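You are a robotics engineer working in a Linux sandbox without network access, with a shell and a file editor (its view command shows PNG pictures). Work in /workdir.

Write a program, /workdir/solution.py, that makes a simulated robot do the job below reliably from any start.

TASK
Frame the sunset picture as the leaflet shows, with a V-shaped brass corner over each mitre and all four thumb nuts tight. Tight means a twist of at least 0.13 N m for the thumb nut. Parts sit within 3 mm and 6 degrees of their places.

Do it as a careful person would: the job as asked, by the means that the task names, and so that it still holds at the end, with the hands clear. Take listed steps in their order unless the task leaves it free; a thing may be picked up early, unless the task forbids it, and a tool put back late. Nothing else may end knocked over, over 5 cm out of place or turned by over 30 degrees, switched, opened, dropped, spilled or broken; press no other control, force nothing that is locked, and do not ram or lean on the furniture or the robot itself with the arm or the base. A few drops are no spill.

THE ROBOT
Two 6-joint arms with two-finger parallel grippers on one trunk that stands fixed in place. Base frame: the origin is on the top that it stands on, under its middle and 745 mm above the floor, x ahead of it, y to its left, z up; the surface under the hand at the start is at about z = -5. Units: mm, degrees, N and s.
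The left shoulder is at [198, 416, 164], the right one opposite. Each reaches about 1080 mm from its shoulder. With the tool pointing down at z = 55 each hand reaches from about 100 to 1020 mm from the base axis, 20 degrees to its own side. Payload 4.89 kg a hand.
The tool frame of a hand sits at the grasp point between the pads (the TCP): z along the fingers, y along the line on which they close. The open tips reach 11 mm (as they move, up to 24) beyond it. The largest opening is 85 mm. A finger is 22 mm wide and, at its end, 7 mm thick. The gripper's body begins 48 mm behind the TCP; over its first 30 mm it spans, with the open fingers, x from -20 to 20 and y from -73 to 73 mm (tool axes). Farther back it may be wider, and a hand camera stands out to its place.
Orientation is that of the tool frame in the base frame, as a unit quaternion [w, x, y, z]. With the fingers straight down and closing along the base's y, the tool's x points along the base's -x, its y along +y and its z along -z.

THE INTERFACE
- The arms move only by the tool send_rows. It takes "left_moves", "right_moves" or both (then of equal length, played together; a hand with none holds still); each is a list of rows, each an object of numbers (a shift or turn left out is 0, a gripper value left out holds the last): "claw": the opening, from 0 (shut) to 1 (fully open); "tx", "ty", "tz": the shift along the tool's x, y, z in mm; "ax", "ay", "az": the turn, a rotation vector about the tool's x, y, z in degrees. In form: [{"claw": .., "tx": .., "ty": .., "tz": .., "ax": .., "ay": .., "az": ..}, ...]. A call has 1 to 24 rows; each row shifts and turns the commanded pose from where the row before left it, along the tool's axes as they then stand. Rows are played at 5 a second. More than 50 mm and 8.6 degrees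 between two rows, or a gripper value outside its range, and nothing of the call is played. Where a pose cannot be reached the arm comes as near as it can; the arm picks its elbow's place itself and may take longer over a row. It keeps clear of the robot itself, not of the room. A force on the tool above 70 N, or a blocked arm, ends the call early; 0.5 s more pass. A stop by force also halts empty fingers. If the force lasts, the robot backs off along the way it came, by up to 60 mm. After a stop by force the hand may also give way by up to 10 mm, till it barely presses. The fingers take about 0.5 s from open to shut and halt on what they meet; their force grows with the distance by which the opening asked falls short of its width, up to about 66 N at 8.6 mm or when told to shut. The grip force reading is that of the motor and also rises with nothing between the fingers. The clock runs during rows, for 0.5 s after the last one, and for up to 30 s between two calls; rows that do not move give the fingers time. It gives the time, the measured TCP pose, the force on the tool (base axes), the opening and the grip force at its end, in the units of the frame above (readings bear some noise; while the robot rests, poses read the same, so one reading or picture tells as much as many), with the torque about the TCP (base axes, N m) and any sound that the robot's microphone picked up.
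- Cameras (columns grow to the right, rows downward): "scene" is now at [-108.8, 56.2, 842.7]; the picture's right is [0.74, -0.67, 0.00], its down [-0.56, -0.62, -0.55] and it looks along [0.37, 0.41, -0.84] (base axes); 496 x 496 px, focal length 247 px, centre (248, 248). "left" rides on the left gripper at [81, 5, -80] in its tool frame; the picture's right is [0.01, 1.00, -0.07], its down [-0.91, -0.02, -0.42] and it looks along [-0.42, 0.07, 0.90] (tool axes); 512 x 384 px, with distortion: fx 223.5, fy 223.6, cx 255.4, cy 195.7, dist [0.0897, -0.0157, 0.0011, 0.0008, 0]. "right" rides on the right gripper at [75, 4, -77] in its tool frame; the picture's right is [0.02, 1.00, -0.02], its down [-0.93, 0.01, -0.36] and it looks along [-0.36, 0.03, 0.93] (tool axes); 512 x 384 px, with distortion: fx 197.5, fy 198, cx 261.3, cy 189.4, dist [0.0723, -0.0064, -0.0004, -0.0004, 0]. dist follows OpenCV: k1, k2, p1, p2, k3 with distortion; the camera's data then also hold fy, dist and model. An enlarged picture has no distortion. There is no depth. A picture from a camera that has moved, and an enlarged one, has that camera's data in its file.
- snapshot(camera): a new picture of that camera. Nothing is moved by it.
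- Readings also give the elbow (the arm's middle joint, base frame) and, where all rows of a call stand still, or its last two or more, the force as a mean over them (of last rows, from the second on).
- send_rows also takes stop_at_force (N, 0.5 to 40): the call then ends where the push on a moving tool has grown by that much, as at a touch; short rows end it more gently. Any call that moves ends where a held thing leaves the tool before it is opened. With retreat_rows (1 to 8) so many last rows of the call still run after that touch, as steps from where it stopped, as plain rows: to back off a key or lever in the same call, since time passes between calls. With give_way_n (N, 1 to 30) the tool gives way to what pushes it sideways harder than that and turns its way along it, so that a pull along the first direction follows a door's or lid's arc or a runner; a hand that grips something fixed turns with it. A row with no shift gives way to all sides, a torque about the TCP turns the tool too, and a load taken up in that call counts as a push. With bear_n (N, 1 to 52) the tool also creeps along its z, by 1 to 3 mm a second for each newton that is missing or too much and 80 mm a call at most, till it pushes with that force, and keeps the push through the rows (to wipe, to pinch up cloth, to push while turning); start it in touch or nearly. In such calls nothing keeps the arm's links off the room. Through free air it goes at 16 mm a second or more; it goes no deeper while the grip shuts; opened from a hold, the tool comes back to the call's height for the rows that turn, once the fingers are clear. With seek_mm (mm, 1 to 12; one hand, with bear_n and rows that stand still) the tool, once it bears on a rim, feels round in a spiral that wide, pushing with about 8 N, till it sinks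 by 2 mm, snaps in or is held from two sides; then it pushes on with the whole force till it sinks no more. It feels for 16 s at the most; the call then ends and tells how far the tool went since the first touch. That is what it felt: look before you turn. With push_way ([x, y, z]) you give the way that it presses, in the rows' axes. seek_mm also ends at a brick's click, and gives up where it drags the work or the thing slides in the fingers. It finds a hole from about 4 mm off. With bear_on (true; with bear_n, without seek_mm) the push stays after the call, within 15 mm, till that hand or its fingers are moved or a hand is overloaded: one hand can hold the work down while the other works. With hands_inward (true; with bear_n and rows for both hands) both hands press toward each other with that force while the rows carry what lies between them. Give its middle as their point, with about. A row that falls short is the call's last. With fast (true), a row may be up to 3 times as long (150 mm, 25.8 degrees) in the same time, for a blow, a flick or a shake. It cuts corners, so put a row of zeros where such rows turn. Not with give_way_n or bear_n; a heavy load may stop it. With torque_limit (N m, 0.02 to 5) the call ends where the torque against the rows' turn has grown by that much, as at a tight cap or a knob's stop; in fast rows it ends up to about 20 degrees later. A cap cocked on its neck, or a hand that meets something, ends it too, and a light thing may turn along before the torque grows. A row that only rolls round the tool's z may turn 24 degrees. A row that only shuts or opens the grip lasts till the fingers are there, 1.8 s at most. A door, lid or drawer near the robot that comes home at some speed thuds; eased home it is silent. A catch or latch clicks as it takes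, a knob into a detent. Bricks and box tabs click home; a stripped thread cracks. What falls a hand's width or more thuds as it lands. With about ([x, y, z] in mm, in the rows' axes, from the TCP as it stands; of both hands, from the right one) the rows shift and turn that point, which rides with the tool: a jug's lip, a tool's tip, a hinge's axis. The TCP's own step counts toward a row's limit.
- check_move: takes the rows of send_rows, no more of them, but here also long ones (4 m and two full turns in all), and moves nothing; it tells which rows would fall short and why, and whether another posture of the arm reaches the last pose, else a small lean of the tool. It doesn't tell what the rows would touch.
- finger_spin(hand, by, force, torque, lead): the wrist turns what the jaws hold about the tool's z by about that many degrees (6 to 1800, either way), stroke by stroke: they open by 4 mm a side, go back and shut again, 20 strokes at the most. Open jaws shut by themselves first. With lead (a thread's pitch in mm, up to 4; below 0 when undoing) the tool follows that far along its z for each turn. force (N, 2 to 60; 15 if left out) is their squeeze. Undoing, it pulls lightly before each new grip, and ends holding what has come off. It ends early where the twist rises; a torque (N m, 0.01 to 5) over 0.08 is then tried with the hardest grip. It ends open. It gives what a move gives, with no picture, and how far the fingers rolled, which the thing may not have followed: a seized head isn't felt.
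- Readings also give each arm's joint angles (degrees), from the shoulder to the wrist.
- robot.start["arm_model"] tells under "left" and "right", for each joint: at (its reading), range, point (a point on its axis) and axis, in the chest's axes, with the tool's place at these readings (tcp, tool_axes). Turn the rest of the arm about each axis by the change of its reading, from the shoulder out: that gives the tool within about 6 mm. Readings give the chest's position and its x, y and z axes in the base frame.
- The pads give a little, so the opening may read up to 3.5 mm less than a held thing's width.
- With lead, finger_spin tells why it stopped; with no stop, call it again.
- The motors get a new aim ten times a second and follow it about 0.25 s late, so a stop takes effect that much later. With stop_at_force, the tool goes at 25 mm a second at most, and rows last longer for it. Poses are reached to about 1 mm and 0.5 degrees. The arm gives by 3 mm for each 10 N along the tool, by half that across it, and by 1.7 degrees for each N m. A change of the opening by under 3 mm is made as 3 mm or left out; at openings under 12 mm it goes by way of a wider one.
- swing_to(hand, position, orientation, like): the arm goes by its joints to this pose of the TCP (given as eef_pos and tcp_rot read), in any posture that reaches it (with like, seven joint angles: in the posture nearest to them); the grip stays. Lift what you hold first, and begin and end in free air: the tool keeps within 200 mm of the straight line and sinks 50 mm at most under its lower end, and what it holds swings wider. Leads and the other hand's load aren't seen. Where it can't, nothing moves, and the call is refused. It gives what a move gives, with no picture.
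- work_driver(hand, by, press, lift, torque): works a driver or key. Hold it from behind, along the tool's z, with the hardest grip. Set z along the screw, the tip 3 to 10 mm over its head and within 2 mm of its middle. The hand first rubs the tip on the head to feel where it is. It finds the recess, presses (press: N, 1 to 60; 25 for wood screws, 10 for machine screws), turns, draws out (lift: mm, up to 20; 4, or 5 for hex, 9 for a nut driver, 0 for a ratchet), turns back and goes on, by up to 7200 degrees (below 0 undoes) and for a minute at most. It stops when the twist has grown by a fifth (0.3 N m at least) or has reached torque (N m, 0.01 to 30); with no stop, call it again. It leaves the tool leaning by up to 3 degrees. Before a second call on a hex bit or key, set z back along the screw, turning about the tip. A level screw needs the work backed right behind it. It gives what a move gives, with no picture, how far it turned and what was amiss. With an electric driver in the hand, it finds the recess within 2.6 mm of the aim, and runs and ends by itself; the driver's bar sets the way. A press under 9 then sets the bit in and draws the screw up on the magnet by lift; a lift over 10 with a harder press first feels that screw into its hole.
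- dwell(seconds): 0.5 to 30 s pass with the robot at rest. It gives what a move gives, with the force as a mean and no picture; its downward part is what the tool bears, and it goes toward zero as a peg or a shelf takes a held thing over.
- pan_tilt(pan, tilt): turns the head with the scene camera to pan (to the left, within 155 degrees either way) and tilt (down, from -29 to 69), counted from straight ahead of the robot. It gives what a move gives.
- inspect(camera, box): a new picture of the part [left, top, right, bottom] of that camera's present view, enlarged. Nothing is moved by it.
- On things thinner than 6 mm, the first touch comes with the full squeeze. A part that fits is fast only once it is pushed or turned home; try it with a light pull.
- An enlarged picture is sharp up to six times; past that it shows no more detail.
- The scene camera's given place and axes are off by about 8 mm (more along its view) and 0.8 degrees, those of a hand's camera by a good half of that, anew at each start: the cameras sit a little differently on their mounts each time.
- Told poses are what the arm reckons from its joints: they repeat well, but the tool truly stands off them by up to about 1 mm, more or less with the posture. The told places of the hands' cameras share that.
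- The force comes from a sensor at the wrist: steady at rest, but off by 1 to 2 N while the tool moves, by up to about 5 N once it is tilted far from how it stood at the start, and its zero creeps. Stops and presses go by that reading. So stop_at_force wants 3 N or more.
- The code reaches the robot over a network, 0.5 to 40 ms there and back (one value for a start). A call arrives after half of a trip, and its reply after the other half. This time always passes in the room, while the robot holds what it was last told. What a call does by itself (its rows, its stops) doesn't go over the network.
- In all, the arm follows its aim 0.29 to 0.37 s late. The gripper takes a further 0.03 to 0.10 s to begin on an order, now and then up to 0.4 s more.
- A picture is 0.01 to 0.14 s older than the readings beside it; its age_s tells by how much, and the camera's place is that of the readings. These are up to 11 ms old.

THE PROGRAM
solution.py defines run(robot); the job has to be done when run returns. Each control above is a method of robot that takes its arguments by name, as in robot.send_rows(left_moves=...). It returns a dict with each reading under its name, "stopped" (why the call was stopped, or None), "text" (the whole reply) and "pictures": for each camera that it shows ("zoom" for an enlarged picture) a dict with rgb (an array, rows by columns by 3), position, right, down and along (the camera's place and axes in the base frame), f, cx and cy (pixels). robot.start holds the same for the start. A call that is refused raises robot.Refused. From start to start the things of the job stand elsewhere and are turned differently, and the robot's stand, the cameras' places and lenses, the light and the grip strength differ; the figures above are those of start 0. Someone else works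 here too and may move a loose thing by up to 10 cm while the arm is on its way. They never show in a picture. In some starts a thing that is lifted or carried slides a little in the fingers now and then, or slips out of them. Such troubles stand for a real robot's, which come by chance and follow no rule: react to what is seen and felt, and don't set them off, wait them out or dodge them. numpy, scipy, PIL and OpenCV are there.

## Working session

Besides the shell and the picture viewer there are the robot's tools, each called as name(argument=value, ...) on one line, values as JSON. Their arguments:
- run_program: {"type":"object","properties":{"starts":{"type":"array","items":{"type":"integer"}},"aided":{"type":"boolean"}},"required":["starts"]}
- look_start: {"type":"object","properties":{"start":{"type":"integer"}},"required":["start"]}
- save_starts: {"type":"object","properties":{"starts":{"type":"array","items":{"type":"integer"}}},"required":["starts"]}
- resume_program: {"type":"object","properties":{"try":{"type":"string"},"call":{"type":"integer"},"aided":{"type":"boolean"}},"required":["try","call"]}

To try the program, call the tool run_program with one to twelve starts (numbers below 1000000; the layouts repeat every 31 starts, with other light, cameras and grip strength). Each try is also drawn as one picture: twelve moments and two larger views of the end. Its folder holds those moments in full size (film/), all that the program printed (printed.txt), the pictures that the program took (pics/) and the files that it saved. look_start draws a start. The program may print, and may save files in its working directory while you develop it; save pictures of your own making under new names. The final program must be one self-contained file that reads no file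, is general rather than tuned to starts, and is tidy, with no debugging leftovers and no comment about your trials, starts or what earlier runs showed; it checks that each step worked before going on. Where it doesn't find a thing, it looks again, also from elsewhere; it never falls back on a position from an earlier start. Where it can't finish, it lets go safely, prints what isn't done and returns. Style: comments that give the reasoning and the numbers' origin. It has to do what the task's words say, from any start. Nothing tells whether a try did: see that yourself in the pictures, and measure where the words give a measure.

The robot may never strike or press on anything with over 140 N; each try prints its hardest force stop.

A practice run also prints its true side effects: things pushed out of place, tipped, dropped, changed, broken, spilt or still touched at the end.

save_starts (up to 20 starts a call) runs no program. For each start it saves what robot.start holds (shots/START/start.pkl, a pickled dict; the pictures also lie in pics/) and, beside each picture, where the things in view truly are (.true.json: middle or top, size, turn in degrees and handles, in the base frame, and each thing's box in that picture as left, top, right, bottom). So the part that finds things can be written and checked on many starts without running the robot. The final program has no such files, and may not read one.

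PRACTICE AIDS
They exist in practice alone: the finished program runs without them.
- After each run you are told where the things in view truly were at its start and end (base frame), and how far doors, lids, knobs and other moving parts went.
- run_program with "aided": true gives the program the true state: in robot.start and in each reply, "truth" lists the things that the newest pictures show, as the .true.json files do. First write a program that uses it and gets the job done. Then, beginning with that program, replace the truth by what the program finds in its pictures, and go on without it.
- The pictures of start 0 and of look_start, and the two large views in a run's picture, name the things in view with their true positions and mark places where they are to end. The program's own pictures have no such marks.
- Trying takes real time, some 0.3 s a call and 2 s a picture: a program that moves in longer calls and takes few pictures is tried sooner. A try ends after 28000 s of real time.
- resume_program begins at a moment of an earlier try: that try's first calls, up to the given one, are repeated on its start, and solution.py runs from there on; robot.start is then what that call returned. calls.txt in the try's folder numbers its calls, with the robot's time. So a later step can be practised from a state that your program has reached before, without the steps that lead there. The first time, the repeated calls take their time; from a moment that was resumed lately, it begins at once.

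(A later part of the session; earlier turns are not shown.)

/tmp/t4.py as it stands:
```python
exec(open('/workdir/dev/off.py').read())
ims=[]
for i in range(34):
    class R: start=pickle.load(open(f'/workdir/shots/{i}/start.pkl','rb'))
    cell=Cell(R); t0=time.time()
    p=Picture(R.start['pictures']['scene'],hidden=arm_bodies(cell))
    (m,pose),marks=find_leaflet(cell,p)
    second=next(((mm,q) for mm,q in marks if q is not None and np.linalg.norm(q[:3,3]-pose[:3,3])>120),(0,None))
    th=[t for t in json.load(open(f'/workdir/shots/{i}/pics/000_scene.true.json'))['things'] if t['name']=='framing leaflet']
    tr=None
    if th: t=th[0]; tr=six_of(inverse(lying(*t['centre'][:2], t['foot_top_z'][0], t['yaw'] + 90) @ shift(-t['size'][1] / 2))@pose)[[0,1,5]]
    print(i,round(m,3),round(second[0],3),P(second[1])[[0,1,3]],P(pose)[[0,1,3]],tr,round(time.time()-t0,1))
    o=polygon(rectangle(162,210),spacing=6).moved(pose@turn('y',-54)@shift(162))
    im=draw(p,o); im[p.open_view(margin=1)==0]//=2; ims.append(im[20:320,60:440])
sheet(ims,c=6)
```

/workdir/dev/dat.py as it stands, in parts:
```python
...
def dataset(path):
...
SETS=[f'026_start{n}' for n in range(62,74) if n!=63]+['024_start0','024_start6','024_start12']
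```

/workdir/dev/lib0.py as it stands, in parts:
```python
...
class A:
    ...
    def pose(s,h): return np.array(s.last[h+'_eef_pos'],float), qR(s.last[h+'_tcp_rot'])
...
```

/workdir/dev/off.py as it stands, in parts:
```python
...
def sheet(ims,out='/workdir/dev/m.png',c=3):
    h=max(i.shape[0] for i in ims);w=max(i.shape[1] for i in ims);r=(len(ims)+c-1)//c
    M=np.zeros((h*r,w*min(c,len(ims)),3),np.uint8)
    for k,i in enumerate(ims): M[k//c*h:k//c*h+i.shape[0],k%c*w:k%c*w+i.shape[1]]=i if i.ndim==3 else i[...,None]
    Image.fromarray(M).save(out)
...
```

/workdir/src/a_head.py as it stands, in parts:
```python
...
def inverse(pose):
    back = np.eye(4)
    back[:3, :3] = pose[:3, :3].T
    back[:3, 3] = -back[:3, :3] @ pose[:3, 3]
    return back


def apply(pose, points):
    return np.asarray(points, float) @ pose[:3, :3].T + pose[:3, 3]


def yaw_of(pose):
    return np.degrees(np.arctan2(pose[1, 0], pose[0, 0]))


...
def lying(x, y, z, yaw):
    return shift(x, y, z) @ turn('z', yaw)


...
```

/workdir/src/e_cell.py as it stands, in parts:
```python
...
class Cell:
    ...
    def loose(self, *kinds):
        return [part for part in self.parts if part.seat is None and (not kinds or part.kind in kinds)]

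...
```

```bash
cd /workdir; cat src/i_find.py; cat build.sh dev/b.sh; cat dev/devlib.py
```

```text
# ---------------------------------------------------------------------------------------------------------------------
# Finding things. Pictures are laid on a level plane at the height of a thing's top, and its shape is slid over that.

def sample(picture, image, points):
    """An image's values at points (a two-dimensional array of them), and where these are in view."""
    pixels, depth = picture.project(points)
    seen = (pixels >= 0).all(-1) & (pixels <= picture.size - 1).all(-1) & (depth > 20)
    return picture.colours(pixels, image), seen & (picture.colours(pixels, picture.clear) > 0)


def ground_grid(frame, xs, ys):
    """Points of a grid in a frame's x-y plane: rows go along y, columns along x."""
    return apply(frame, np.stack([*np.meshgrid(xs, ys), np.zeros((len(ys), len(xs)))], -1))


class Map:
    """Per-picture images merged on a level grid. Near and steep views count most; what no picture shows is zero.

    With `around` (mm) each value is taken against its surroundings and kept within 1, so that faint shapes count too."""

    def __init__(self, pictures, images, frame, half, step, around=None):
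        self.frame, self.step = frame, step
        self.xs, self.ys = (np.arange(-h, h + 0.1, step) for h in half)
        self.points = ground_grid(frame, self.xs, self.ys)
        total = weights = 0
        for picture, image in zip(pictures, images):
            values, seen = sample(picture, image, self.points)
            if around:
                mean, share = (cv2.GaussianBlur(np.float32(a), (0, 0), around / step) for a in (values * seen, seen))
                values = np.clip(values - mean / np.maximum(share, 1e-3), -1, 1)
            ray = picture.place - self.points
            weight = seen * (1000 * ray[..., 2] / np.sum(ray * ray, -1)) ** 4
            total, weights = total + weight * values, weights + weight
        self.seen = weights > 0
        self.values = np.float32(total / np.maximum(weights, 1e-12))

    def slide(self, plus, minus, yaws, least):
        """(score, pose) of the best places for a pattern: the mean under its `plus` less that under its `minus` points."""
        size = int(np.linalg.norm(np.r_[plus, minus][:, :2], axis=1).max() / self.step) + 2
        scores = []
        for yaw in yaws:
            kernel = np.zeros((2 * size + 1,) * 2, np.float32)
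            for points, sign in ((plus, 1), (minus, -1)):
                columns, rows = (np.round(apply(turn('z', yaw), points)[:, :2] / self.step).astype(int) + size).T
                np.add.at(kernel, (rows, columns), sign / len(points))
            scores.append(cv2.filter2D(self.values, -1, kernel, borderType=cv2.BORDER_CONSTANT))
        best, turns = np.max(scores, 0), np.argmax(scores, 0)
        rows, columns = np.nonzero((best == maximum_filter(best, 1 + 2 * int(8 / self.step))) & (best > least))
        found = [(float(best[row, column]), self.frame @ lying(self.xs[column], self.ys[row], 0, yaws[turns[row, column]]))
                 for row, column in zip(rows, columns)]
        return sorted(found, key=lambda item: -item[0])


def arm_bodies(cell, but=None):
    """The arms and the head's stand as small convex bodies, to mask them in pictures."""
    ball = unit(np.array([p for p in itertools.product((-1, 0, 1), repeat=3) if any(p)], float))[::2]
    spheres = POLE[:14]
    for arm in (cell.left, cell.right):
        keep = arm.chain.link < (5 if arm is but else 6)
        spheres += zip(arm.chain.spheres(arm.joints)[keep], arm.chain.radii[keep])
    bodies = [centre + 1.15 * radius * np.r_[ball, -ball] for centre, radius in spheres]
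    return bodies + [body for arm in (cell.left, cell.right) for body in gripper_bodies(arm.pose, arm.opening)]


# The leaflet tells where the wall is and which way the kit is laid out.

def leaflet_places(cell, pictures):
    """(mark, pose) of what may be the leaflet: its foot is a step from mat to white paper, with drawings behind it."""
    lights = [cv2.blur(np.log(picture.rgb.min(2) + 10), (2, 2)) for picture in pictures]  # white is bright in all colours
    along = np.arange(-190, 191, 5.0)
    foot = np.c_[0 * along, along, 0 * along]
    beyond = np.r_[foot[:12] - [0, 100, 0], foot[-12:] + [0, 100, 0]]  # the mat's own edge would go on there
    places = []
    for picture, light in zip(pictures, lights):
        ground = Map([picture], [light], shift(650, 250, cell.table), (450, 900), 5)
        seen = cv2.erode(np.uint8(ground.seen), np.ones((5, 5)))
        ground.values = seen * np.clip((np.roll(ground.values, -1, 1) - np.roll(ground.values, 1, 1)) / 0.2, -1, 1)
        places += ground.slide(foot, np.r_[beyond, foot - [25, 0, 0]], np.arange(-50, 51, 2.0), 0.25)[:12]
    # The bottom row shows the finished frame twice, dark on white, 104 mm to either side of the middle.
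    board = ground_grid(np.eye(4), np.arange(-27.5, 85, 5.0), np.arange(-300, 301, 5.0))
    up, aside = board[..., 0], board[..., 1]
    board = np.where(up[..., None] > 0, apply(turn('y', -LEAFLET_SLOPE), board), board)
    drawn = (np.abs(np.abs(aside) - 104) < 45) & (np.abs(up - 45) < 28)
    pattern = np.where(up < 0, 0.5, 1.0 - drawn)
    marks = []
    for score, pose in places:
        samples = [sample(picture, light, apply(pose, board)) for picture, light in zip(pictures, lights)]
        for slip in range(-18, 19, 2):
            within, expected = np.roll(np.abs(aside) < 195, slip, 0), np.roll(pattern, slip, 0)
            agreement = area = 0
            for values, seen in samples:
                a, b = values[seen & within], expected[seen & within]
                if len(a) > 300 and b.std() > 0.2:
                    agreement += len(a) * np.mean((a - a.mean()) * (b - b.mean())) / (a.std() + 0.05) / b.std()
                    area += len(a)
            marks.append((agreement / max(area, within.sum()), pose @ shift(y=5.0 * slip)))
    return sorted(marks, key=lambda mark: -mark[0])


def fit_leaflet(pictures, pose):
    """The pose refined by the foot and the two sloping sides, and the share of them that shows."""
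    sides = polygon([(250, -210), (0, -210), (0, 210), (250, 210)], spacing=5)  # from outside: the print has edges too
    sides = sides[sides.points[:, 0] < 249].moved(turn('y', -LEAFLET_SLOPE))

    def outline_at(numbers):
        return sides.scaled(numbers[3]).moved(pose @ lying(*numbers[:2], 0, numbers[2]))

    numbers, share, _ = fit_edges(pictures, outline_at, [0, 0, 0, 1], [15, 30, 3, 0.05], (40, 25, 14, 8, 4), tolerance=4)
    return pose @ lying(*numbers[:2], 0, numbers[2]), 210 * numbers[3], share


# The parts are told by their colour against the mat's, because the white balance differs from picture to picture.

# A tone is lightness, warmth (red against blue) and green (against both), as logarithms. For each material: the ranges
# measured on it, widened, and the weights of the three by which it stands out from what it lies on.
TONES = {'board': (((-1.2, 0.5), (0.15, 0.9), (-0.14, 0.14)), (0, 14, 0)),
         'wood': (((-1.3, 0.25), (0.1, 0.7), (-0.14, 0.02)), (0, 20, -20)),
         'brass': (((-1.2, 1.5), (0.15, 2.5), (0.04, 0.8)), (0, 0, 80)),
         'black': (((-1.6, -0.25), (-0.1, 0.2), (-0.08, 0.08)), (-16, 0, 0)),
         'cream': (((0.1, 1.0), (0.1, 0.4), (-0.05, 0.1)), (14, 0, 0))}
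KIT = (-230.0, 60.0, 380.0, 680.0)  # the area that is searched, from the leaflet's foot: its middle and half sizes
# For each kind: its material, half the width of its face, the turns to try, and the height of its origin.
LOOKS = {'panel': ('board', 14, np.arange(0, 180, 3.0), PANEL[2]),
         'spacer': ('black', 6, np.arange(0, 180, 3.0), 11), 'mount': ('cream', 12, np.arange(0, 180, 3.0), 11),
         'long rail': ('wood', 13, np.arange(0, 360, 4.0), 0), 'short rail': ('wood', 13, np.arange(0, 360, 4.0), 0),
         'corner': ('brass', 8, np.arange(0, 360, 8.0), 12), 'nut': ('brass', 7, [0], 0)}


def tones_of(cell, picture):
    """Each pixel's tone less the mat's. The mat is the bluest of what lies before the leaflet and is not dark."""
    light = np.log(picture.rgb + 6)
    tones = np.dstack([light.mean(2), light[..., 0] - light[..., 2], light[..., 1] - (light[..., 0] + light[..., 2]) / 2])
    values, seen = sample(picture, tones, ground_grid(cell.leaflet, np.arange(-420, -20, 6.0), np.arange(-450, 600, 6.0)))
    values = values[seen] if seen.sum() > 100 else tones.reshape(-1, 3)
    values = values[values[:, 0] >= np.percentile(values[:, 0], 70) - 0.6]
    return tones - np.median(values[values[:, 1] <= np.percentile(values[:, 1], 30)], axis=0)


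def likeness(tones, ranges):
    """From 1 where a pixel's tone is within the ranges to 0 where it is well outside of them."""
    low, high = np.transpose(ranges)
    return np.float32(np.clip(1 - np.max(np.maximum(low - tones, tones - high) / [0.2, 0.1, 0.04], axis=2), 0, 1))


def search_area(cell, height, near):
    if near is None:
        frame, half = cell.leaflet @ shift(*KIT[:2]), KIT[2:]
    else:
        frame, half = shift(*near[:2]), (280, 280)  # a part's own size and the 100 mm that someone may move it by
    frame[2, 3] = cell.table + height
    return frame, half


def candidates(cell, pictures, kind, near=None):
    """(score, pose) of the places whose shape and colour fit this kind of part; the score goes up to 1."""
    material, width, yaws, under = LOOKS[kind]
    ranges, weights = TONES[material]
    edges = Part(kind, np.eye(4), cell.scale).outline
    edges = edges[edges.wall[:, 2] < 0]
    top = edges.points[0, 2]
    frame, half = search_area(cell, under * cell.scale + top, near)
    tones = [tones_of(cell, picture) for picture in pictures]
    marked = [np.float32(tone @ weights) for tone in tones]
    if material == 'brass':  # where it mirrors a lamp it turns white
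        marked = [mark + 12 * np.maximum(tone[..., 0] - 0.45, 0) for mark, tone in zip(marked, tones)]
    shapes = Map(pictures, marked, frame, half, 2, around=8)
    colours = Map(pictures, [likeness(tone, ranges) for tone in tones], frame, half, 2)
    inner = np.concatenate([edges.points - min(depth, width) * edges.outward for depth in (3, 6)])
    outer = np.concatenate([edges.points + out * edges.outward for out in (3, 6)])
    found = []
    for score, pose in shapes.slide(inner, outer, yaws, 0.5)[:200]:
        face = apply(inverse(frame) @ pose, edges.points - width * edges.outward)[:, :2]
        columns, rows = np.clip(np.round((face + half) / 2).astype(int), 0, np.array(colours.values.shape[::-1]) - 1).T
        if cell.leaflet_distance(pose[:3, 3]) > 0:
            found.append((score / 2 * colours.values[rows, columns].mean(), pose @ shift(z=-top)))
    return sorted(found, key=lambda item: -item[0])


def picture_candidates(cell, pictures, near=None):
    """(score, pose) of the places where a bright line lies at the height of the upright picture's top edge."""
    a, b = np.array(SHEET) * cell.scale
    frame, half = search_area(cell, RACK_FLOOR * cell.scale + 2 * b, near)
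    ridges = []
    for picture in pictures:
        light = np.log(picture.rgb.mean(2) + 6)
        ridges.append(np.clip((light - cv2.morphologyEx(light, cv2.MORPH_OPEN, np.ones((7, 7)))) / 0.1, 0, 1))
    ground = Map(pictures, ridges, frame, half, 2)
    ground.values = cv2.blur(ground.values, (2, 2))
    line = np.c_[np.linspace(-a, a, 100), np.zeros((100, 2))]
    around = np.r_[line[::2] + [0, 12, 0], line[::2] - [0, 12, 0], line[:12] - [30, 0, 0], line[-12:] + [30, 0, 0]]
    return [(score, pose @ turn('x', 90) @ shift(y=-b, z=-THICKNESS['picture'] * cell.scale / 2))
            for score, pose in ground.slide(line, around, np.arange(0, 180, 1.5), 0.15)]


def view(cell, arm, point, height, directions):
    """A picture of a point, from the first of these directions (yaw, lean) that leaves the arm room; or None."""
    for yaw, lean in directions:
        pose = cell.view_pose(arm, point, height, yaw, lean)
        if cell.ease(arm, pose) > 20:
            try:
                cell.travel(arm, pose, opening=85)
            except Trouble:
                continue
            arm.rest(1)
            picture = cell.look(arm)
            picture.hidden += arm_bodies(cell, arm)
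            return picture
    return None


def directions(yaws, leans):
    return [(yaw, lean) for lean in leans for yaw in yaws]
#!/bin/bash
# ./build.sh [dev main file]  -> solution.py
cd /workdir
cat src/[a-y]_*.py ${1:-src/z_main.py} > solution.py
python3 -m py_compile solution.py && wc -l solution.py
#!/bin/bash
cd /workdir; cat dev/devlib.py dev/$1.py > dev/_m.py; ./build.sh dev/_m.py

import pickle, os, time, traceback
np.set_printoptions(suppress=True, precision=2, linewidth=170)
SHOTS = []
CALLS = [0]
TRUTH = {}
def log(*a):
    print(f'[{CALLS[0]}]', *[round(float(x), 2) if isinstance(x, (float, np.floating)) else x for x in a], flush=True)
_call = Cell.call
def call(self, name, **kw):
    CALLS[0] += 1
    r = _call(self, name, **kw)
    if r.get('truth'): TRUTH['now'] = r['truth']
    for line in r.get('text', '').split('\n'):
        if any(w in line.lower() for w in ('sound', 'heard', 'left the', 'slid', 'short', 'thud', 'crack', 'click')): log('   TEXT', line[:200])
    return r
Cell.call = call
def P(pose): return np.r_[pose[:3, 3], yaw_of(pose), tilt_of(pose)]
def save(cell, name):
    robot, readings = cell.robot, cell.readings
    cell.robot = None; cell.readings = {k: v for k, v in readings.items() if k not in ('pictures', 'truth')}
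    d = {k: (v if not isinstance(v, (Arm, Part)) else None) for k, v in cell.__dict__.items()}
    part = lambda p: dict(kind=p.kind, pose=p.pose, scale=p.scale, seat=p.seat, extra={k: v for k, v in p.__dict__.items() if not k.startswith('nominal')})
    state = dict(cell={k: v for k, v in d.items() if k not in ('parts', 'held', 'left', 'right', 'panel', 'robot')}, parts=[part(p) for p in cell.parts], panel=part(cell.panel) if cell.panel else None,
                 arms={a.name: {k: v for k, v in a.__dict__.items() if k not in ('cell', 'chain')} for a in (cell.left, cell.right)}, calls=CALLS[0], start=START[0])
    pickle.dump(state, open(f'state_{name}.pkl', 'wb'))
    cell.robot, cell.readings = robot, readings
    log('SAVED', name)
START = [None]
def load(robot, path):
    state = pickle.load(open(path, 'rb'))
    class Fake: start = state['start']
    cell = Cell(Fake); cell.robot = robot; START[0] = state['start']
    cell.__dict__.update(state['cell']); cell.readings.update(robot.start or {})
    def part(d):
        p = Part(d['kind'], d['pose'], d['scale']); p.__dict__.update(d['extra']); return p
    cell.parts = [part(d) for d in state['parts']]; cell.panel = part(state['panel']) if state['panel'] else None
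    for a in (cell.left, cell.right): a.__dict__.update(state['arms'][a.name])
    for a in (cell.left, cell.right):
        if apart(a.aim, a.pose)[0] > 2: a.reset_aim()
    CALLS[0] = state['calls']; cell.part = None
    return cell
NAMES = {'frame back panel': 'panel', 'sunset picture': 'picture', 'black spacer': 'spacer', 'cream window mount': 'mount', 'clear pane': 'pane',
         'long frame rail': 'long rail', 'short frame rail': 'short rail', 'brass corner': 'corner', 'thumb nut': 'nut'}
def truth_pose(t, s):
    k = NAMES[t['name']]; T = lying(*t['centre'], t['yaw'])
    if k == 'panel': return T @ shift(z=(13 - 24.25) * s)
    if k in ('picture', 'pane') and t['tilt'] > 45: return T @ turn('x', 90) @ shift(z=-1.5 * s)
    if k in THICKNESS: return T @ shift(z=-THICKNESS[k] / 2 * s)
    if k in RAIL_HALF: return T @ turn('z', 180) @ shift(0, -3 * s, -11 * s)
    if k == 'corner': return T @ turn('z', 180) @ shift(17.5 * s, 17.5 * s, -2 * s)
    return T @ shift(z=-6.75 * s)
def from_truth(cell, things):
    s = [t for t in things if t['name'] == 'frame back panel'][0]['size'][0] / 238
    cell.scale = s
    for t in things:
        if t['name'] in NAMES:
            p = Part(NAMES[t['name']], truth_pose(t, s), s)
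            if p.kind == 'panel': cell.panel = p
            else: cell.parts.append(p)
        if t['name'] == 'framing leaflet': cell.leaflet = lying(*t['centre'][:2], t['foot_top_z'][0], t['yaw'] + 90) @ shift(-t['size'][1] / 2)
def tell_truth(*kinds):
    for t in TRUTH.get('now', []):
        if NAMES.get(t['name']) in kinds: log('   truth', t['name'], t['centre'], t['yaw'], t['tilt'], t['foot_top_z'])
DEBUG = []
def draw(picture, outline=None, points=None, k=1, col=(255, 0, 255)):
    im = np.clip(picture.rgb, 0, 255).astype(np.uint8).copy()
    for pts, c in ((outline.points if outline is not None else None, col), (points, (0, 255, 0))):
        if pts is None: continue
        px, d = picture.project(np.asarray(pts, float))
        for p in px[d > 5]: cv2.circle(im, tuple(np.round(p * 8).astype(int)), 4, c, -1, cv2.LINE_AA, 3)
    return im
FITS = []
_fit_pose = fit_pose
def fit_pose(pictures, outline, pose, spread, reaches=(4, 2, 1), frame=None, hidden=(), tolerance=0.7):
    r = _fit_pose(pictures, outline, pose, spread, reaches, frame, hidden, tolerance)
    FITS.append(dict(call=CALLS[0], pictures=[dict({k: v for k, v in p.__dict__.items() if k != 'clear'}, rgb=p.rgb.astype(np.uint8)) for p in pictures], outline=outline.columns(), pose=pose, spread=spread, reaches=reaches, frame=frame, hidden=hidden, result=r))
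    return r
def dump():
    pickle.dump(dict(fits=FITS, debug=DEBUG), open('fits.pkl', 'wb'))
def scene_shot(cell, points):
    d = cell.call('snapshot', camera='scene')['pictures']['scene']; p = Picture(d)
    px = p.project(points)[0]; m = (px.min(0) + px.max(0)) / 2; h = max(42, (px.max(0) - px.min(0)).max() / 2 + 5); m = np.clip(m, h, 496 - h)
    cell.call('inspect', camera='scene', box=[int(v) for v in np.r_[m - h, m + h]])
def check(cell, arm, part):
    centre = cell.panel.pose[:3, 3]
    cell.travel(arm, cell.view_pose(arm, centre, 260, cell.heading(arm, centre)), 85); arm.rest(1)
    pic = cell.look(arm); tell_truth(part.kind, 'panel')
    track_panel(cell, [pic])
    pose, share, count = fit_pose([pic], part.outline, part.pose, (3, 3, 1e-3, 1e-3, 1e-3, 1.5)); log('CHECK', part.kind, six_of(inverse(part.pose) @ pose), share, count)
def guarded(f):
    def run(robot):
        try: f(robot)
        except Exception: traceback.print_exc(file=__import__('sys').stdout)
        dump()
    return run
def refresh(cell, part):
    c = [truth_pose(t, cell.scale) for t in TRUTH.get('now', []) if NAMES.get(t['name']) == part.kind]
    c = [p for p in c if all(np.linalg.norm(p[:3, 3] - o.pose[:3, 3]) > 8 for o in cell.parts if o is not part)]
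    if not c: return False
    p = min(c, key=lambda p: np.linalg.norm(p[:3, 3] - part.pose[:3, 3]))
    if np.linalg.norm(p[:3, 3] - part.pose[:3, 3]) > 5 or (part.kind != 'nut' and apart(p, part.pose)[1] > 5):
        log('MOVED', part.kind, P(part.pose), P(p)); part.pose = p; return True
    return False
BIAS = [0.0]
```

```bash
cd /workdir; cat dev/m1.py dev/dat.py dev/off.py dev/t1.py dev/t4.py; ls runs | tail -40; ls runs/026_start62; du -sh runs shots
```

```text
DATA=[]
_call2=Cell.call
def call2(self,name,**kw):
    r=_call2(self,name,**kw)
    if name in ('snapshot','inspect'):
        for k,d in r['pictures'].items():
            DATA.append(dict(tag=TAG[0],camera=k,data=dict(d,rgb=np.asarray(d['rgb'],np.uint8)),readings={k:v for k,v in self.readings.items() if k not in ('pictures','truth','text','arm_model')},truth=r.get('truth')))
    return r
Cell.call=call2
TAG=['']
def known(start):
    things=[]
    for tr in [start.get('truth')]+[d['truth'] for d in DATA]:
        for t in tr or []:
            if not any(u['name']==t['name'] and np.linalg.norm(np.subtract(u['centre'],t['centre']))<8 for u in things): things.append(t)
    return things
def run(robot):
  try:
    cell=Cell(robot); arm=cell.left; extra={}
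    m,cell.leaflet=find_leaflet(cell,Picture(robot.start['pictures']['scene'],hidden=arm_bodies(cell))); log('leaflet',m,P(cell.leaflet))
    extra['leaflet']=cell.leaflet
    for a in (cell.left,cell.right): cell.draw_in(a)
    for a in (cell.left,cell.right): cell.choose_parking(a); log(a.name,a.parking)
    cell.park(cell.right)
    yaw=yaw_of(cell.leaflet)
    for y in (-380,-140,100,340,560):
        TAG[0]=f'survey{y}'; pt=apply(cell.leaflet,[-230,y,0]); h=cell.heading(arm,pt)
        p=view(cell,arm,pt,420,directions((yaw+90,yaw-90),(10,-8))+directions((h,h+180),(0,-12,-25,-35))); log(y,p is not None,P(arm.pose))
    lf=cell.leaflet; from_truth(cell,known(robot.start)); cell.leaflet=lf; cell.carry=CARRY
    log(sorted(p.kind for p in cell.parts))
    pic=cell.loose('picture')[0]; c=pic.pose[:3,3]; n=np.degrees(np.arctan2(*pic.pose[1::-1,2]))
    if abs((n-yaw-90+180)%360-180)>90: n+=180
    out=apply(turn('z',n),[1,0,0])
    TAG[0]='rack_top'; log(view(cell,arm,c+[0,0,75],200,directions((n,n+180),(12,0)))is not None)
    for k,side in enumerate((-1,1)):
        TAG[0]=f'rack{k}'; log(view(cell,arm,c+side*85*out+[0,0,75],210,directions((n-90,n+90,n+90+90*side,n+90-90*side),(10,-10))) is not None)
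    centre=cell.panel.pose[:3,3]; h=cell.heading(arm,centre)
    for k,(yaw,lean,dist,aside) in enumerate([(0,8,400,0),(0,12,170,0),(0,-15,220,0),(0,35,220,0),(90,35,220,0),(90,10,170,0),(90,-15,220,0),(-90,10,170,0),(170,10,200,0)]):
        TAG[0]=f'cal{k}'
        p=view(cell,arm,centre,dist,directions([h+yaw+m for m in (0,-20,20,180)],(lean,lean/2))); log(k,p is not None)
    cell.table=cell.panel.pose[2,3]-13*cell.scale
    far=max([(0,0),(50,30),(-50,30),(50,-30),(-50,-30)],key=lambda pl:cell.ease(arm,lying(*apply(cell.panel.pose,[*pl,20]),h)@DOWN)-.01*abs(pl[0]))
    extra['touch']=[(cell.panel.pose[2,3]+feel_height(cell,arm,pl,0.0)) for pl in (far,)]; log(extra['touch'],cell.panel.pose[2,3])
  except Exception: traceback.print_exc(file=__import__('sys').stdout)
  pickle.dump(dict(start=robot.start,data=DATA,things=known(robot.start),**extra),open('data.pkl','wb'))
exec(open('/workdir/dev/off.py').read())
def dataset(path):
    D=pickle.load(open(glob.glob(f'/workdir/runs/{path}/data.pkl')[0],'rb'))
    class R: start=D['start']
    cell=Cell(R); from_truth(cell,D['things']); cell.table=cell.panel.pose[2,3]-13*cell.scale
    pics={}; cell.true_leaflet=cell.leaflet
    if cell.leaflet is None: cell.leaflet=D['leaflet']
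    for d in D['data']:
        cell.readings.update(d['readings'])
        if d['camera']=='scene': continue
        arm=cell.left; p=Picture(d['data'],hidden=gripper_bodies(arm.pose,arm.opening)+arm_bodies(cell,arm)); p.tool=arm.pose; p.tag=d['tag']; pics[d['tag']]=p
    for a in (cell.left,cell.right):
        a.parking=a.chain.solve(lying(*a.chain.base[:2],PARKED[1],cell.heading(a,a.pose[:3,3]))@shift(x=PARKED[0])@DOWN); cell.choose_parking(a)
    return cell,pics,D
SETS=[f'026_start{n}' for n in range(62,74) if n!=63]+['024_start0','024_start6','024_start12']
# offline helpers: from dev.off import *
import sys,os,pickle,glob,json
exec(''.join(open(f).read() for f in sorted(glob.glob('/workdir/src/[a-y]_*.py'))))
exec(open('/workdir/dev/devlib.py').read())
from PIL import Image,ImageDraw
def draw(picture,outline=None,points=None,k=1,col=(255,0,255)):
    im=np.clip(picture.rgb,0,255).astype(np.uint8).copy()
    if k!=1: im=cv2.resize(im,None,fx=k,fy=k,interpolation=cv2.INTER_CUBIC)
    for pts,c in ((outline.points if outline is not None else None,col),(points,(0,255,0))):
        if pts is None: continue
        px,d=picture.project(np.asarray(pts,float))
        for p in px[d>5]: cv2.circle(im,tuple(np.round(((p+.5)*k-.5)*8).astype(int)),4,c,-1,cv2.LINE_AA,3)
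    return im
def sheet(ims,out='/workdir/dev/m.png',c=3):
    h=max(i.shape[0] for i in ims);w=max(i.shape[1] for i in ims);r=(len(ims)+c-1)//c
    M=np.zeros((h*r,w*min(c,len(ims)),3),np.uint8)
    for k,i in enumerate(ims): M[k//c*h:k//c*h+i.shape[0],k%c*w:k%c*w+i.shape[1]]=i if i.ndim==3 else i[...,None]
    Image.fromarray(M).save(out)
def rectify(picture,frame,xr,yr,step=0.5):
    xs,ys=np.meshgrid(np.arange(*xr,step),np.arange(*yr,step)[::-1])
    px,d=picture.project(apply(frame,np.stack([xs,ys,0*xs],-1)))
    im=picture.colours(px); im[(px<0).any(-1)|(px>picture.size-1).any(-1)]=0
    return np.clip(im,0,255).astype(np.uint8)
exec(open('/workdir/dev/off.py').read())
def mk(n):
    class R: start=pickle.load(open(f'/workdir/shots/{n}/start.pkl','rb'))
    cell=Cell(R)
    things=[]
    for f in glob.glob(f'/workdir/shots/{n}/pics/*.true.json'):
        tr=json.load(open(f)); tr=tr if isinstance(tr,list) else tr.get('things',tr)
        for t in tr:
            if not any(u['name']==t['name'] and np.linalg.norm(np.subtract(u['centre'],t['centre']))<8 for u in things): things.append(t)
    from_truth(cell,things); cell.table=cell.panel.pose[2,3]-13*cell.scale
    if cell.leaflet is None: cell.leaflet=find_leaflet(cell,Picture(R.start['pictures']['scene'],hidden=arm_bodies(cell)))[1]
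    for a in (cell.left,cell.right):
        a.parking=a.chain.solve(lying(*a.chain.base[:2],PARKED[1],cell.heading(a,a.pose[:3,3]))@shift(x=PARKED[0])@DOWN)
        cell.choose_parking(a)
    return cell
if __name__=='__main__':
  for n in range(31):
    cell=mk(n); cell.parts=[]; out=[]
    for kind in ('spacer','long rail','short rail','corner','nut'):
        part=Part(kind,np.eye(4),cell.scale); w,grips=grips_of(part); row=[]
        for turns in seats_of(kind,cell.scale):
            e=[max(cell.ease(a,cell.panel.pose@seat@g,apply(inverse(g),part.hull())) for g,c in grips for seat in turns[:1 if kind=='nut' else 2]) for a in (cell.left,cell.right)]
            row.append('%3d/%3d'%tuple(e)+('!' if max(e)<3 else ' '))
        out.append(''.join(row))
    print('%2d'%n,' | '.join(out))
exec(open('/workdir/dev/dat.py').read())
for s in SETS[int(sys.argv[1])::2]:
    cell,pics,D=dataset(s); sv=[p for t,p in pics.items() if t.startswith('survey')]
    cell.leaflet,cell.leaflet_half,share=fit_leaflet(sv,leaflet_places(cell,sv)[0][1]); out=[]
    for kind in ['panel','spacer','mount','long rail','short rail','corner','nut']:
        t0=time.time()
        c=candidates(cell,sv,kind) if kind!='picture' else picture_candidates(cell,sv)
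        true=[p for p in [cell.panel]+cell.parts if p.kind==kind]
        def d(p,pose):
            return np.linalg.norm((p.pose[:2,3]-pose[:2,3]))
        hit=[max([(sc,d(p,pose)) for sc,pose in c if d(p,pose)<12],default=(0,99)) for p in true]
        others=[p for p in [cell.panel]+cell.parts if p.kind!=kind and kind in ('nut','short rail','corner') and p.kind in {'nut':('corner','panel'),'short rail':('long rail',),'corner':()}[kind]]
        false=[sc for sc,pose in c if all(p.distance(pose[None,:3,3])[0]>12 and d(p,pose)>40 for p in true+others)]
        out.append('%s %.2f/%.2f %d'%(kind[:3],min(h[0] for h in hit),max(false,default=0),max(h[1] for h in hit)))
    print(s[-2:],' | '.join(out))
002_start1
004_start1
005_start1
006_start1
007_start27
008_start27
009_start27
010_start27
011_start27
012_start27
013_start27
014_start27
015_start27
016_start27
017_start27
018_start27
019_start27
020_start27
021_start27
022_start27
023_start27
024_start0
024_start1
024_start12
024_start6
025_start1
026_start62
026_start63
026_start64
026_start65
026_start66
026_start67
026_start68
026_start69
026_start70
026_start71
026_start72
026_start73
calls.txt
data.pkl
film.png
printed.txt
solution.py
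372M	runs
93M	shots
```

View /workdir/start0/pics/000_scene.png

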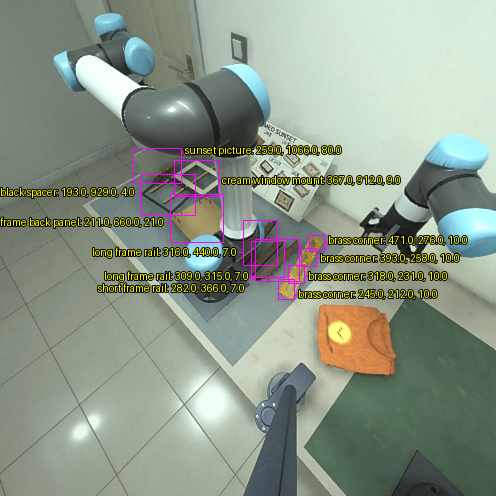

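```bash
cd /workdir; cat dev/showdata.py; python3 dev/showdata.py runs/026_start66 'survey|rack' 4 0.75; cat dev/tab.txt | head -40
```

```text
# python3 dev/showdata.py rundir regex cols scale
import sys,re
exec(open('/workdir/dev/off.py').read())
D=pickle.load(open(glob.glob(f'/workdir/runs/{sys.argv[1]}/data.pkl')[0],'rb'))
ims=[]
for d in D['data']:
    if re.search(sys.argv[2],d['tag']):
        im=np.ascontiguousarray(d['data']['rgb']).copy(); cv2.putText(im,d['tag'],(3,14),0,.5,(255,0,255))
        k=float(sys.argv[4]) if len(sys.argv)>4 else 1
        ims.append(cv2.resize(im,None,fx=k,fy=k,interpolation=cv2.INTER_AREA))
sheet(ims,c=int(sys.argv[3]))
== 0 [207.1, 919.4, 331.1] [382.6, 67.9, 300.7] [47.7, 56.7]
    frame back panel (211,660,21 y88 t0)[250, 198, 51]
    sunset picture (259,1066,80 y-178 t90)[210, 158, 3]
    black spacer (193,929,4 y-80 t5)[210, 158, 5]
    cream window mount (367,912,9 y-83 t0)[210, 158, 3]
    clear pane (257,1113,80 y-178 t90)[210, 158, 3]
    long frame rail (309,315,7 y-177 t0)[250, 27, 23] (316,440,7 y14 t0)
    short frame rail (282,366,7 y6 t0)[197, 27, 23] (269,488,7 y-174 t0)
    brass corner (245,212,10 y-75 t0)[56, 56, 4] (318,231,10 y-74 t0) (393,258,10 y91 t0) (471,276,10 y104 t0)
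    thumb nut (436,702,2 y47 t0)[20, 20, 14] (356,710,2 y-148 t0) (340,595,2 y-86 t0)
== 1 [558.6, 52.1, 315.0] [503.8, -359.0, 239.6] [8.5, 64.2]
    frame back panel (220,27,18 y-7 t0)[226, 179, 46]
    sunset picture (283,461,72 y-175 t90)[190, 142, 3]
    black spacer (255,288,3 y-83 t5)[190, 142, 5]
    cream window mount (444,295,7 y-96 t0)[190, 142, 3]
    long frame rail (299,-293,5 y3 t0)[226, 25, 21] (324,-187,5 y5 t0)
    short frame rail (366,-231,5 y1 t0)[178, 25, 21] (378,-116,5 y21 t0)
    brass corner (212,-410,9 y116 t0)[50, 50, 4] (287,-401,9 y-66 t0) (361,-384,9 y108 t0) (434,-363,9 y89 t0)
    thumb nut (477,47,1 y-77 t0)[18, 18, 13] (388,8,1 y107 t0) (392,95,1 y150 t0) (472,153,1 y52 t0)
== 2 [551.5, 286.8, 270.4] [537.2, -161.5, 275.7] [18.1, 63.3]
    frame back panel (375,185,24 y-91 t0)[248, 196, 50]
    black spacer (484,449,13 y89 t0)[208, 156, 5]
    cream window mount (327,433,12 y90 t0)[208, 156, 3]
    clear pane (367,583,83 y-4 t90)[208, 156, 3]
    long frame rail (146,-146,10 y164 t0)[247, 27, 23] (419,-176,10 y-10 t0)
    short frame rail (211,-76,10 y157 t0)[195, 27, 23] (330,25,10 y-180 t0)
    brass corner (150,-219,12 y-104 t0)[55, 55, 4] (219,-239,12 y88 t0) (289,-268,12 y-112 t0) (370,-297,12 y92 t0)
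    thumb nut (387,-68,6 y70 t0)[20, 20, 14] (400,-110,6 y-124 t0) (504,-73,6 y77 t0)
    framing leaflet (636,85,128 y-94 t0)[409, 188, 258]
== 3 [573.8, 226.6, 294.1] [523.0, -202.6, 240.9] [17.4, 65.4]
    frame back panel (268,107,18 y-90 t0)[230, 182, 47]
    black spacer (307,415,6 y-79 t4)[193, 145, 5]
    cream window mount (497,419,7 y-95 t0)[193, 145, 3]
    long frame rail (350,-46,5 y3 t0)[230, 25, 21] (360,-96,5 y1 t0)
    short frame rail (334,-182,5 y-6 t0)[181, 25, 21] (113,-76,5 y-85 t0)
    brass corner (190,-298,9 y-82 t0)[51, 51, 4] (269,-297,9 y-74 t0) (352,-296,9 y-77 t0) (445,-297,9 y-90 t0)
    thumb nut (471,67,1 y93 t0)[18, 18, 13] (392,195,1 y-40 t0) (397,57,1 y-128 t0)
    framing leaflet (619,74,121 y-88 t0)[400, 184, 253]
    corner rest (316,-299,1 y-90 t0)[58, 333, 12]
== 4 [632.2, 194.4, 298.4] [491.8, -269.8, 281.3] [8.3, 67.1]Traceback (most recent call last):
  File "/workdir/dev/showdata.py", line 4, in <module>
    D=pickle.load(open(glob.glob(f'/workdir/runs/{sys.argv[1]}/data.pkl')[0],'rb'))
                       ~~~~~~~~~~~~~~~~~~~~~~~~~~~~~~~~~~~~~~~~~~~~~~~~~~^^^
IndexError: list index out of range
```

View /workdir/dev/m.png

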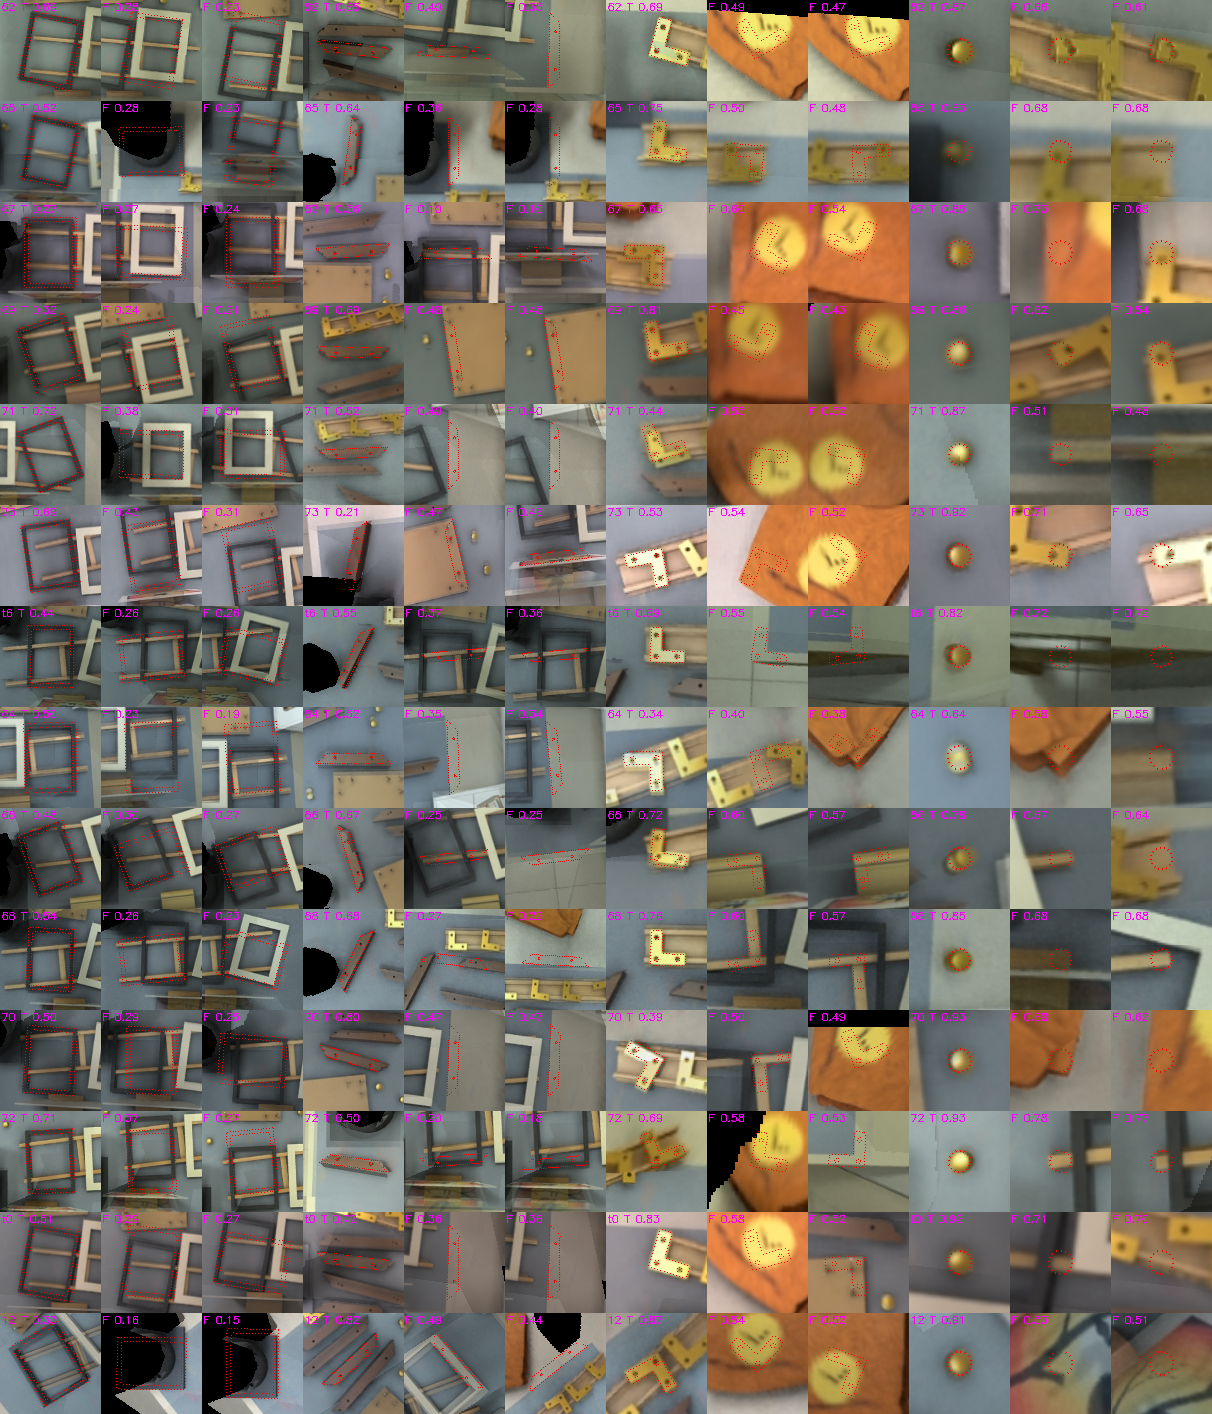

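```bash
cd /workdir; python3 dev/showdata.py 026_start66 'survey|rack' 4 0.75
```

```text
(no output)
```

View /workdir/dev/m.png

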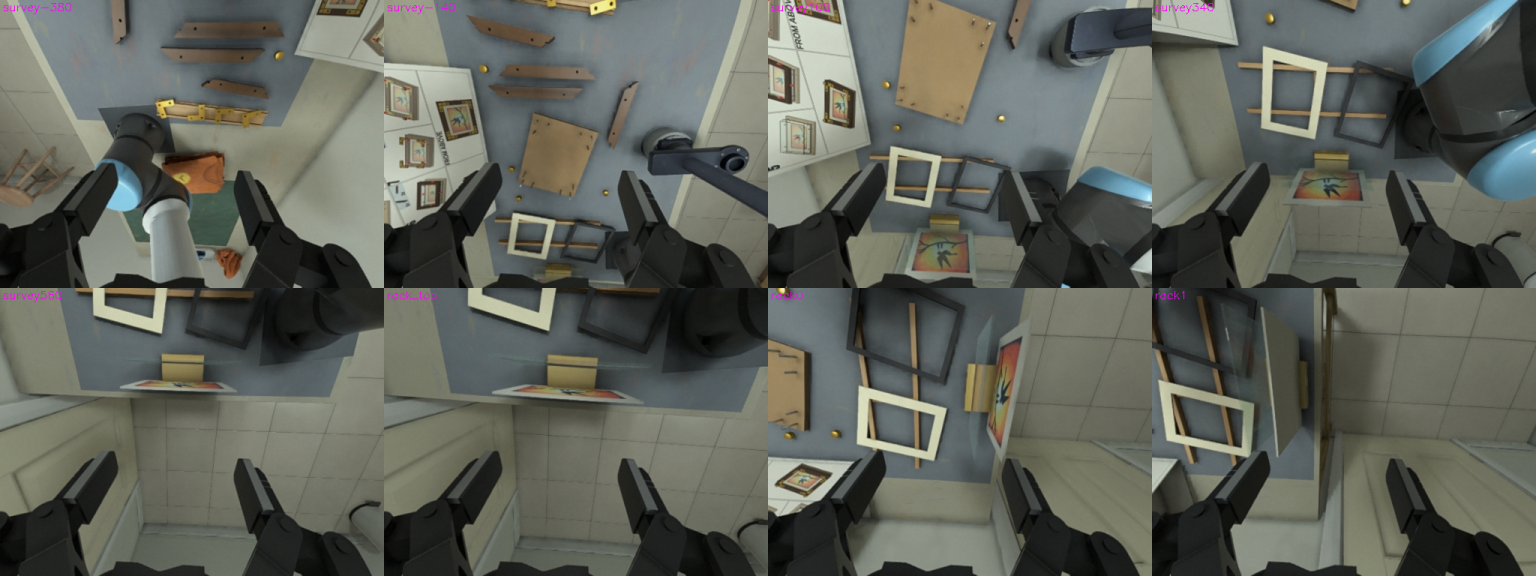

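```bash
cd /workdir; cat > dev/t7.py <<'E'
exec(open('/workdir/dev/dat.py').read())
ims=[]
for s in SETS:
    cell,pics,D=dataset(s); sv=[p for t,p in pics.items() if t.startswith('survey')]
    pic=cell.loose('picture')[0]
    rack=[t for t in D['things'] if 'rack' in t['name']]
    pane=cell.loose('pane')
    l=apply(inverse(cell.leaflet),pic.pose[:3,3])
    r=rack[0]; R=lying(*r['centre'],r['yaw'])
    print(s[-2:],l.round(),round((yaw_of(pic.pose)-yaw_of(cell.leaflet)+90)%180-90),np.array(r['size'])/cell.scale,apply(inverse(R),pic.pose[:3,3]),apply(inverse(R),pane[0].pose[:3,3]) if pane else None, (np.array(r['foot_top_z'])-cell.table)/cell.scale, (pic.pose[2,3]-cell.table)/cell.scale-75, round(cell.scale,3))
    frame=lying(*r['centre'][:2],cell.table+26,yaw_of(cell.leaflet))
    im=np.dstack([Map(sv,[p.rgb[...,k].copy() for p in sv],frame,(150,100),1).values for k in range(3)])
    ims.append(np.clip(im,0,255).astype(np.uint8)[::-1])
sheet(ims,c=5)
E
python3 dev/t7.py
```

```text
Traceback (most recent call last):
  File "/workdir/dev/t7.py", line 9, in <module>
    r=rack[0]; R=lying(*r['centre'],r['yaw'])
      ~~~~^^^
IndexError: list index out of range
```

View /workdir/dev/m.png

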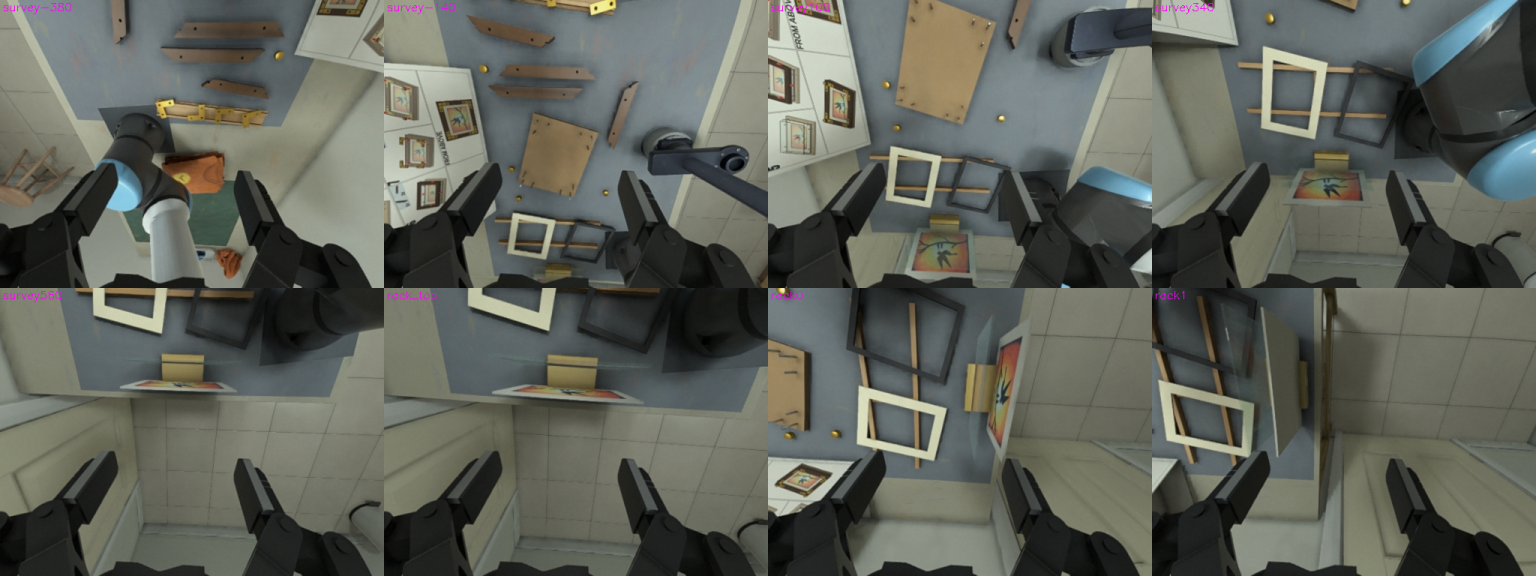

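```bash
cd /workdir; cat > dev/t7.py <<'E'
exec(open('/workdir/dev/dat.py').read())
ims=[]; names=set()
for s in SETS:
    cell,pics,D=dataset(s); sv=[p for t,p in pics.items() if t.startswith('survey')]
    pic=cell.loose('picture')[0]; names|={t['name'] for t in D['things']}
    pane=cell.loose('pane')
    l=apply(inverse(cell.leaflet),pic.pose[:3,3])
    print(s[-2:],l.round(),round((yaw_of(pic.pose)-yaw_of(cell.leaflet)+90)%180-90),apply(inverse(pic.pose),pane[0].pose[:3,3])/cell.scale if pane else None, round((pic.pose[2,3]-cell.table)/cell.scale-75,1), round(cell.scale,3))
    frame=lying(*pic.pose[:2,3],cell.table+26,yaw_of(cell.leaflet))
    im=np.dstack([Map(sv,[p.rgb[...,k].copy() for p in sv],frame,(130,90),1).values for k in range(3)])
    ims.append(np.clip(im,0,255).astype(np.uint8)[::-1])
sheet(ims,c=5); print(names)
E
python3 dev/t7.py
```

```text
62 [-219.  478.   85.] -1 [ 0.34  0.   44.78] 5.4 1.05
64 [-209.  516.   88.] 0 [-0.68  0.   45.26] 5.9 1.042
65 [-217.  487.   79.] 0 [ -0.52   0.   -44.54] 6.2 0.966
66 [-206.  533.   77.] 0 [-0.5   0.   45.38] 5.9 0.954
67 [-255.  485.   85.] 2 [ 0.   0.  45.1] 5.9 1.042
68 [-209.  545.   78.] -1 [  0.22   0.   -45.28] 6.3 0.929
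69 [-209.  531.   82.] 0 [-0.47  0.   44.83] 6.5 1.013
70 [-219.  528.   82.] 1 [-0.36  0.   44.85] 6.0 1.004
71 [-209.  506.   77.] -1 [ 1.04  0.   44.89] 5.6 0.958
72 [-208.  490.   76.] -1 [  0.49   0.   -44.44] 5.3 0.945
73 [-207.  489.   80.] 0 [  0.37   0.   -44.28] 5.2 1.0
t0 [-219.  478.   85.] -1 [ 0.34  0.   44.78] 5.4 1.05
t6 [-207.  548.   76.] 0 [  0.22   0.   -45.28] 6.3 0.929
12 [-229.  455.   82.] 0 [-15.8    0.   -45.36] 6.3 1.034
{'light switch rocker', 'clear pane', 'mount rest', 'framing leaflet', 'brass corner', 'corner rest', 'cream window mount', 'short frame rail', 'folded orange t-shirt', 'sunset picture', 'door lever', 'long frame rail', 'thumb nut', 'frame back panel', 'black spacer'}
```

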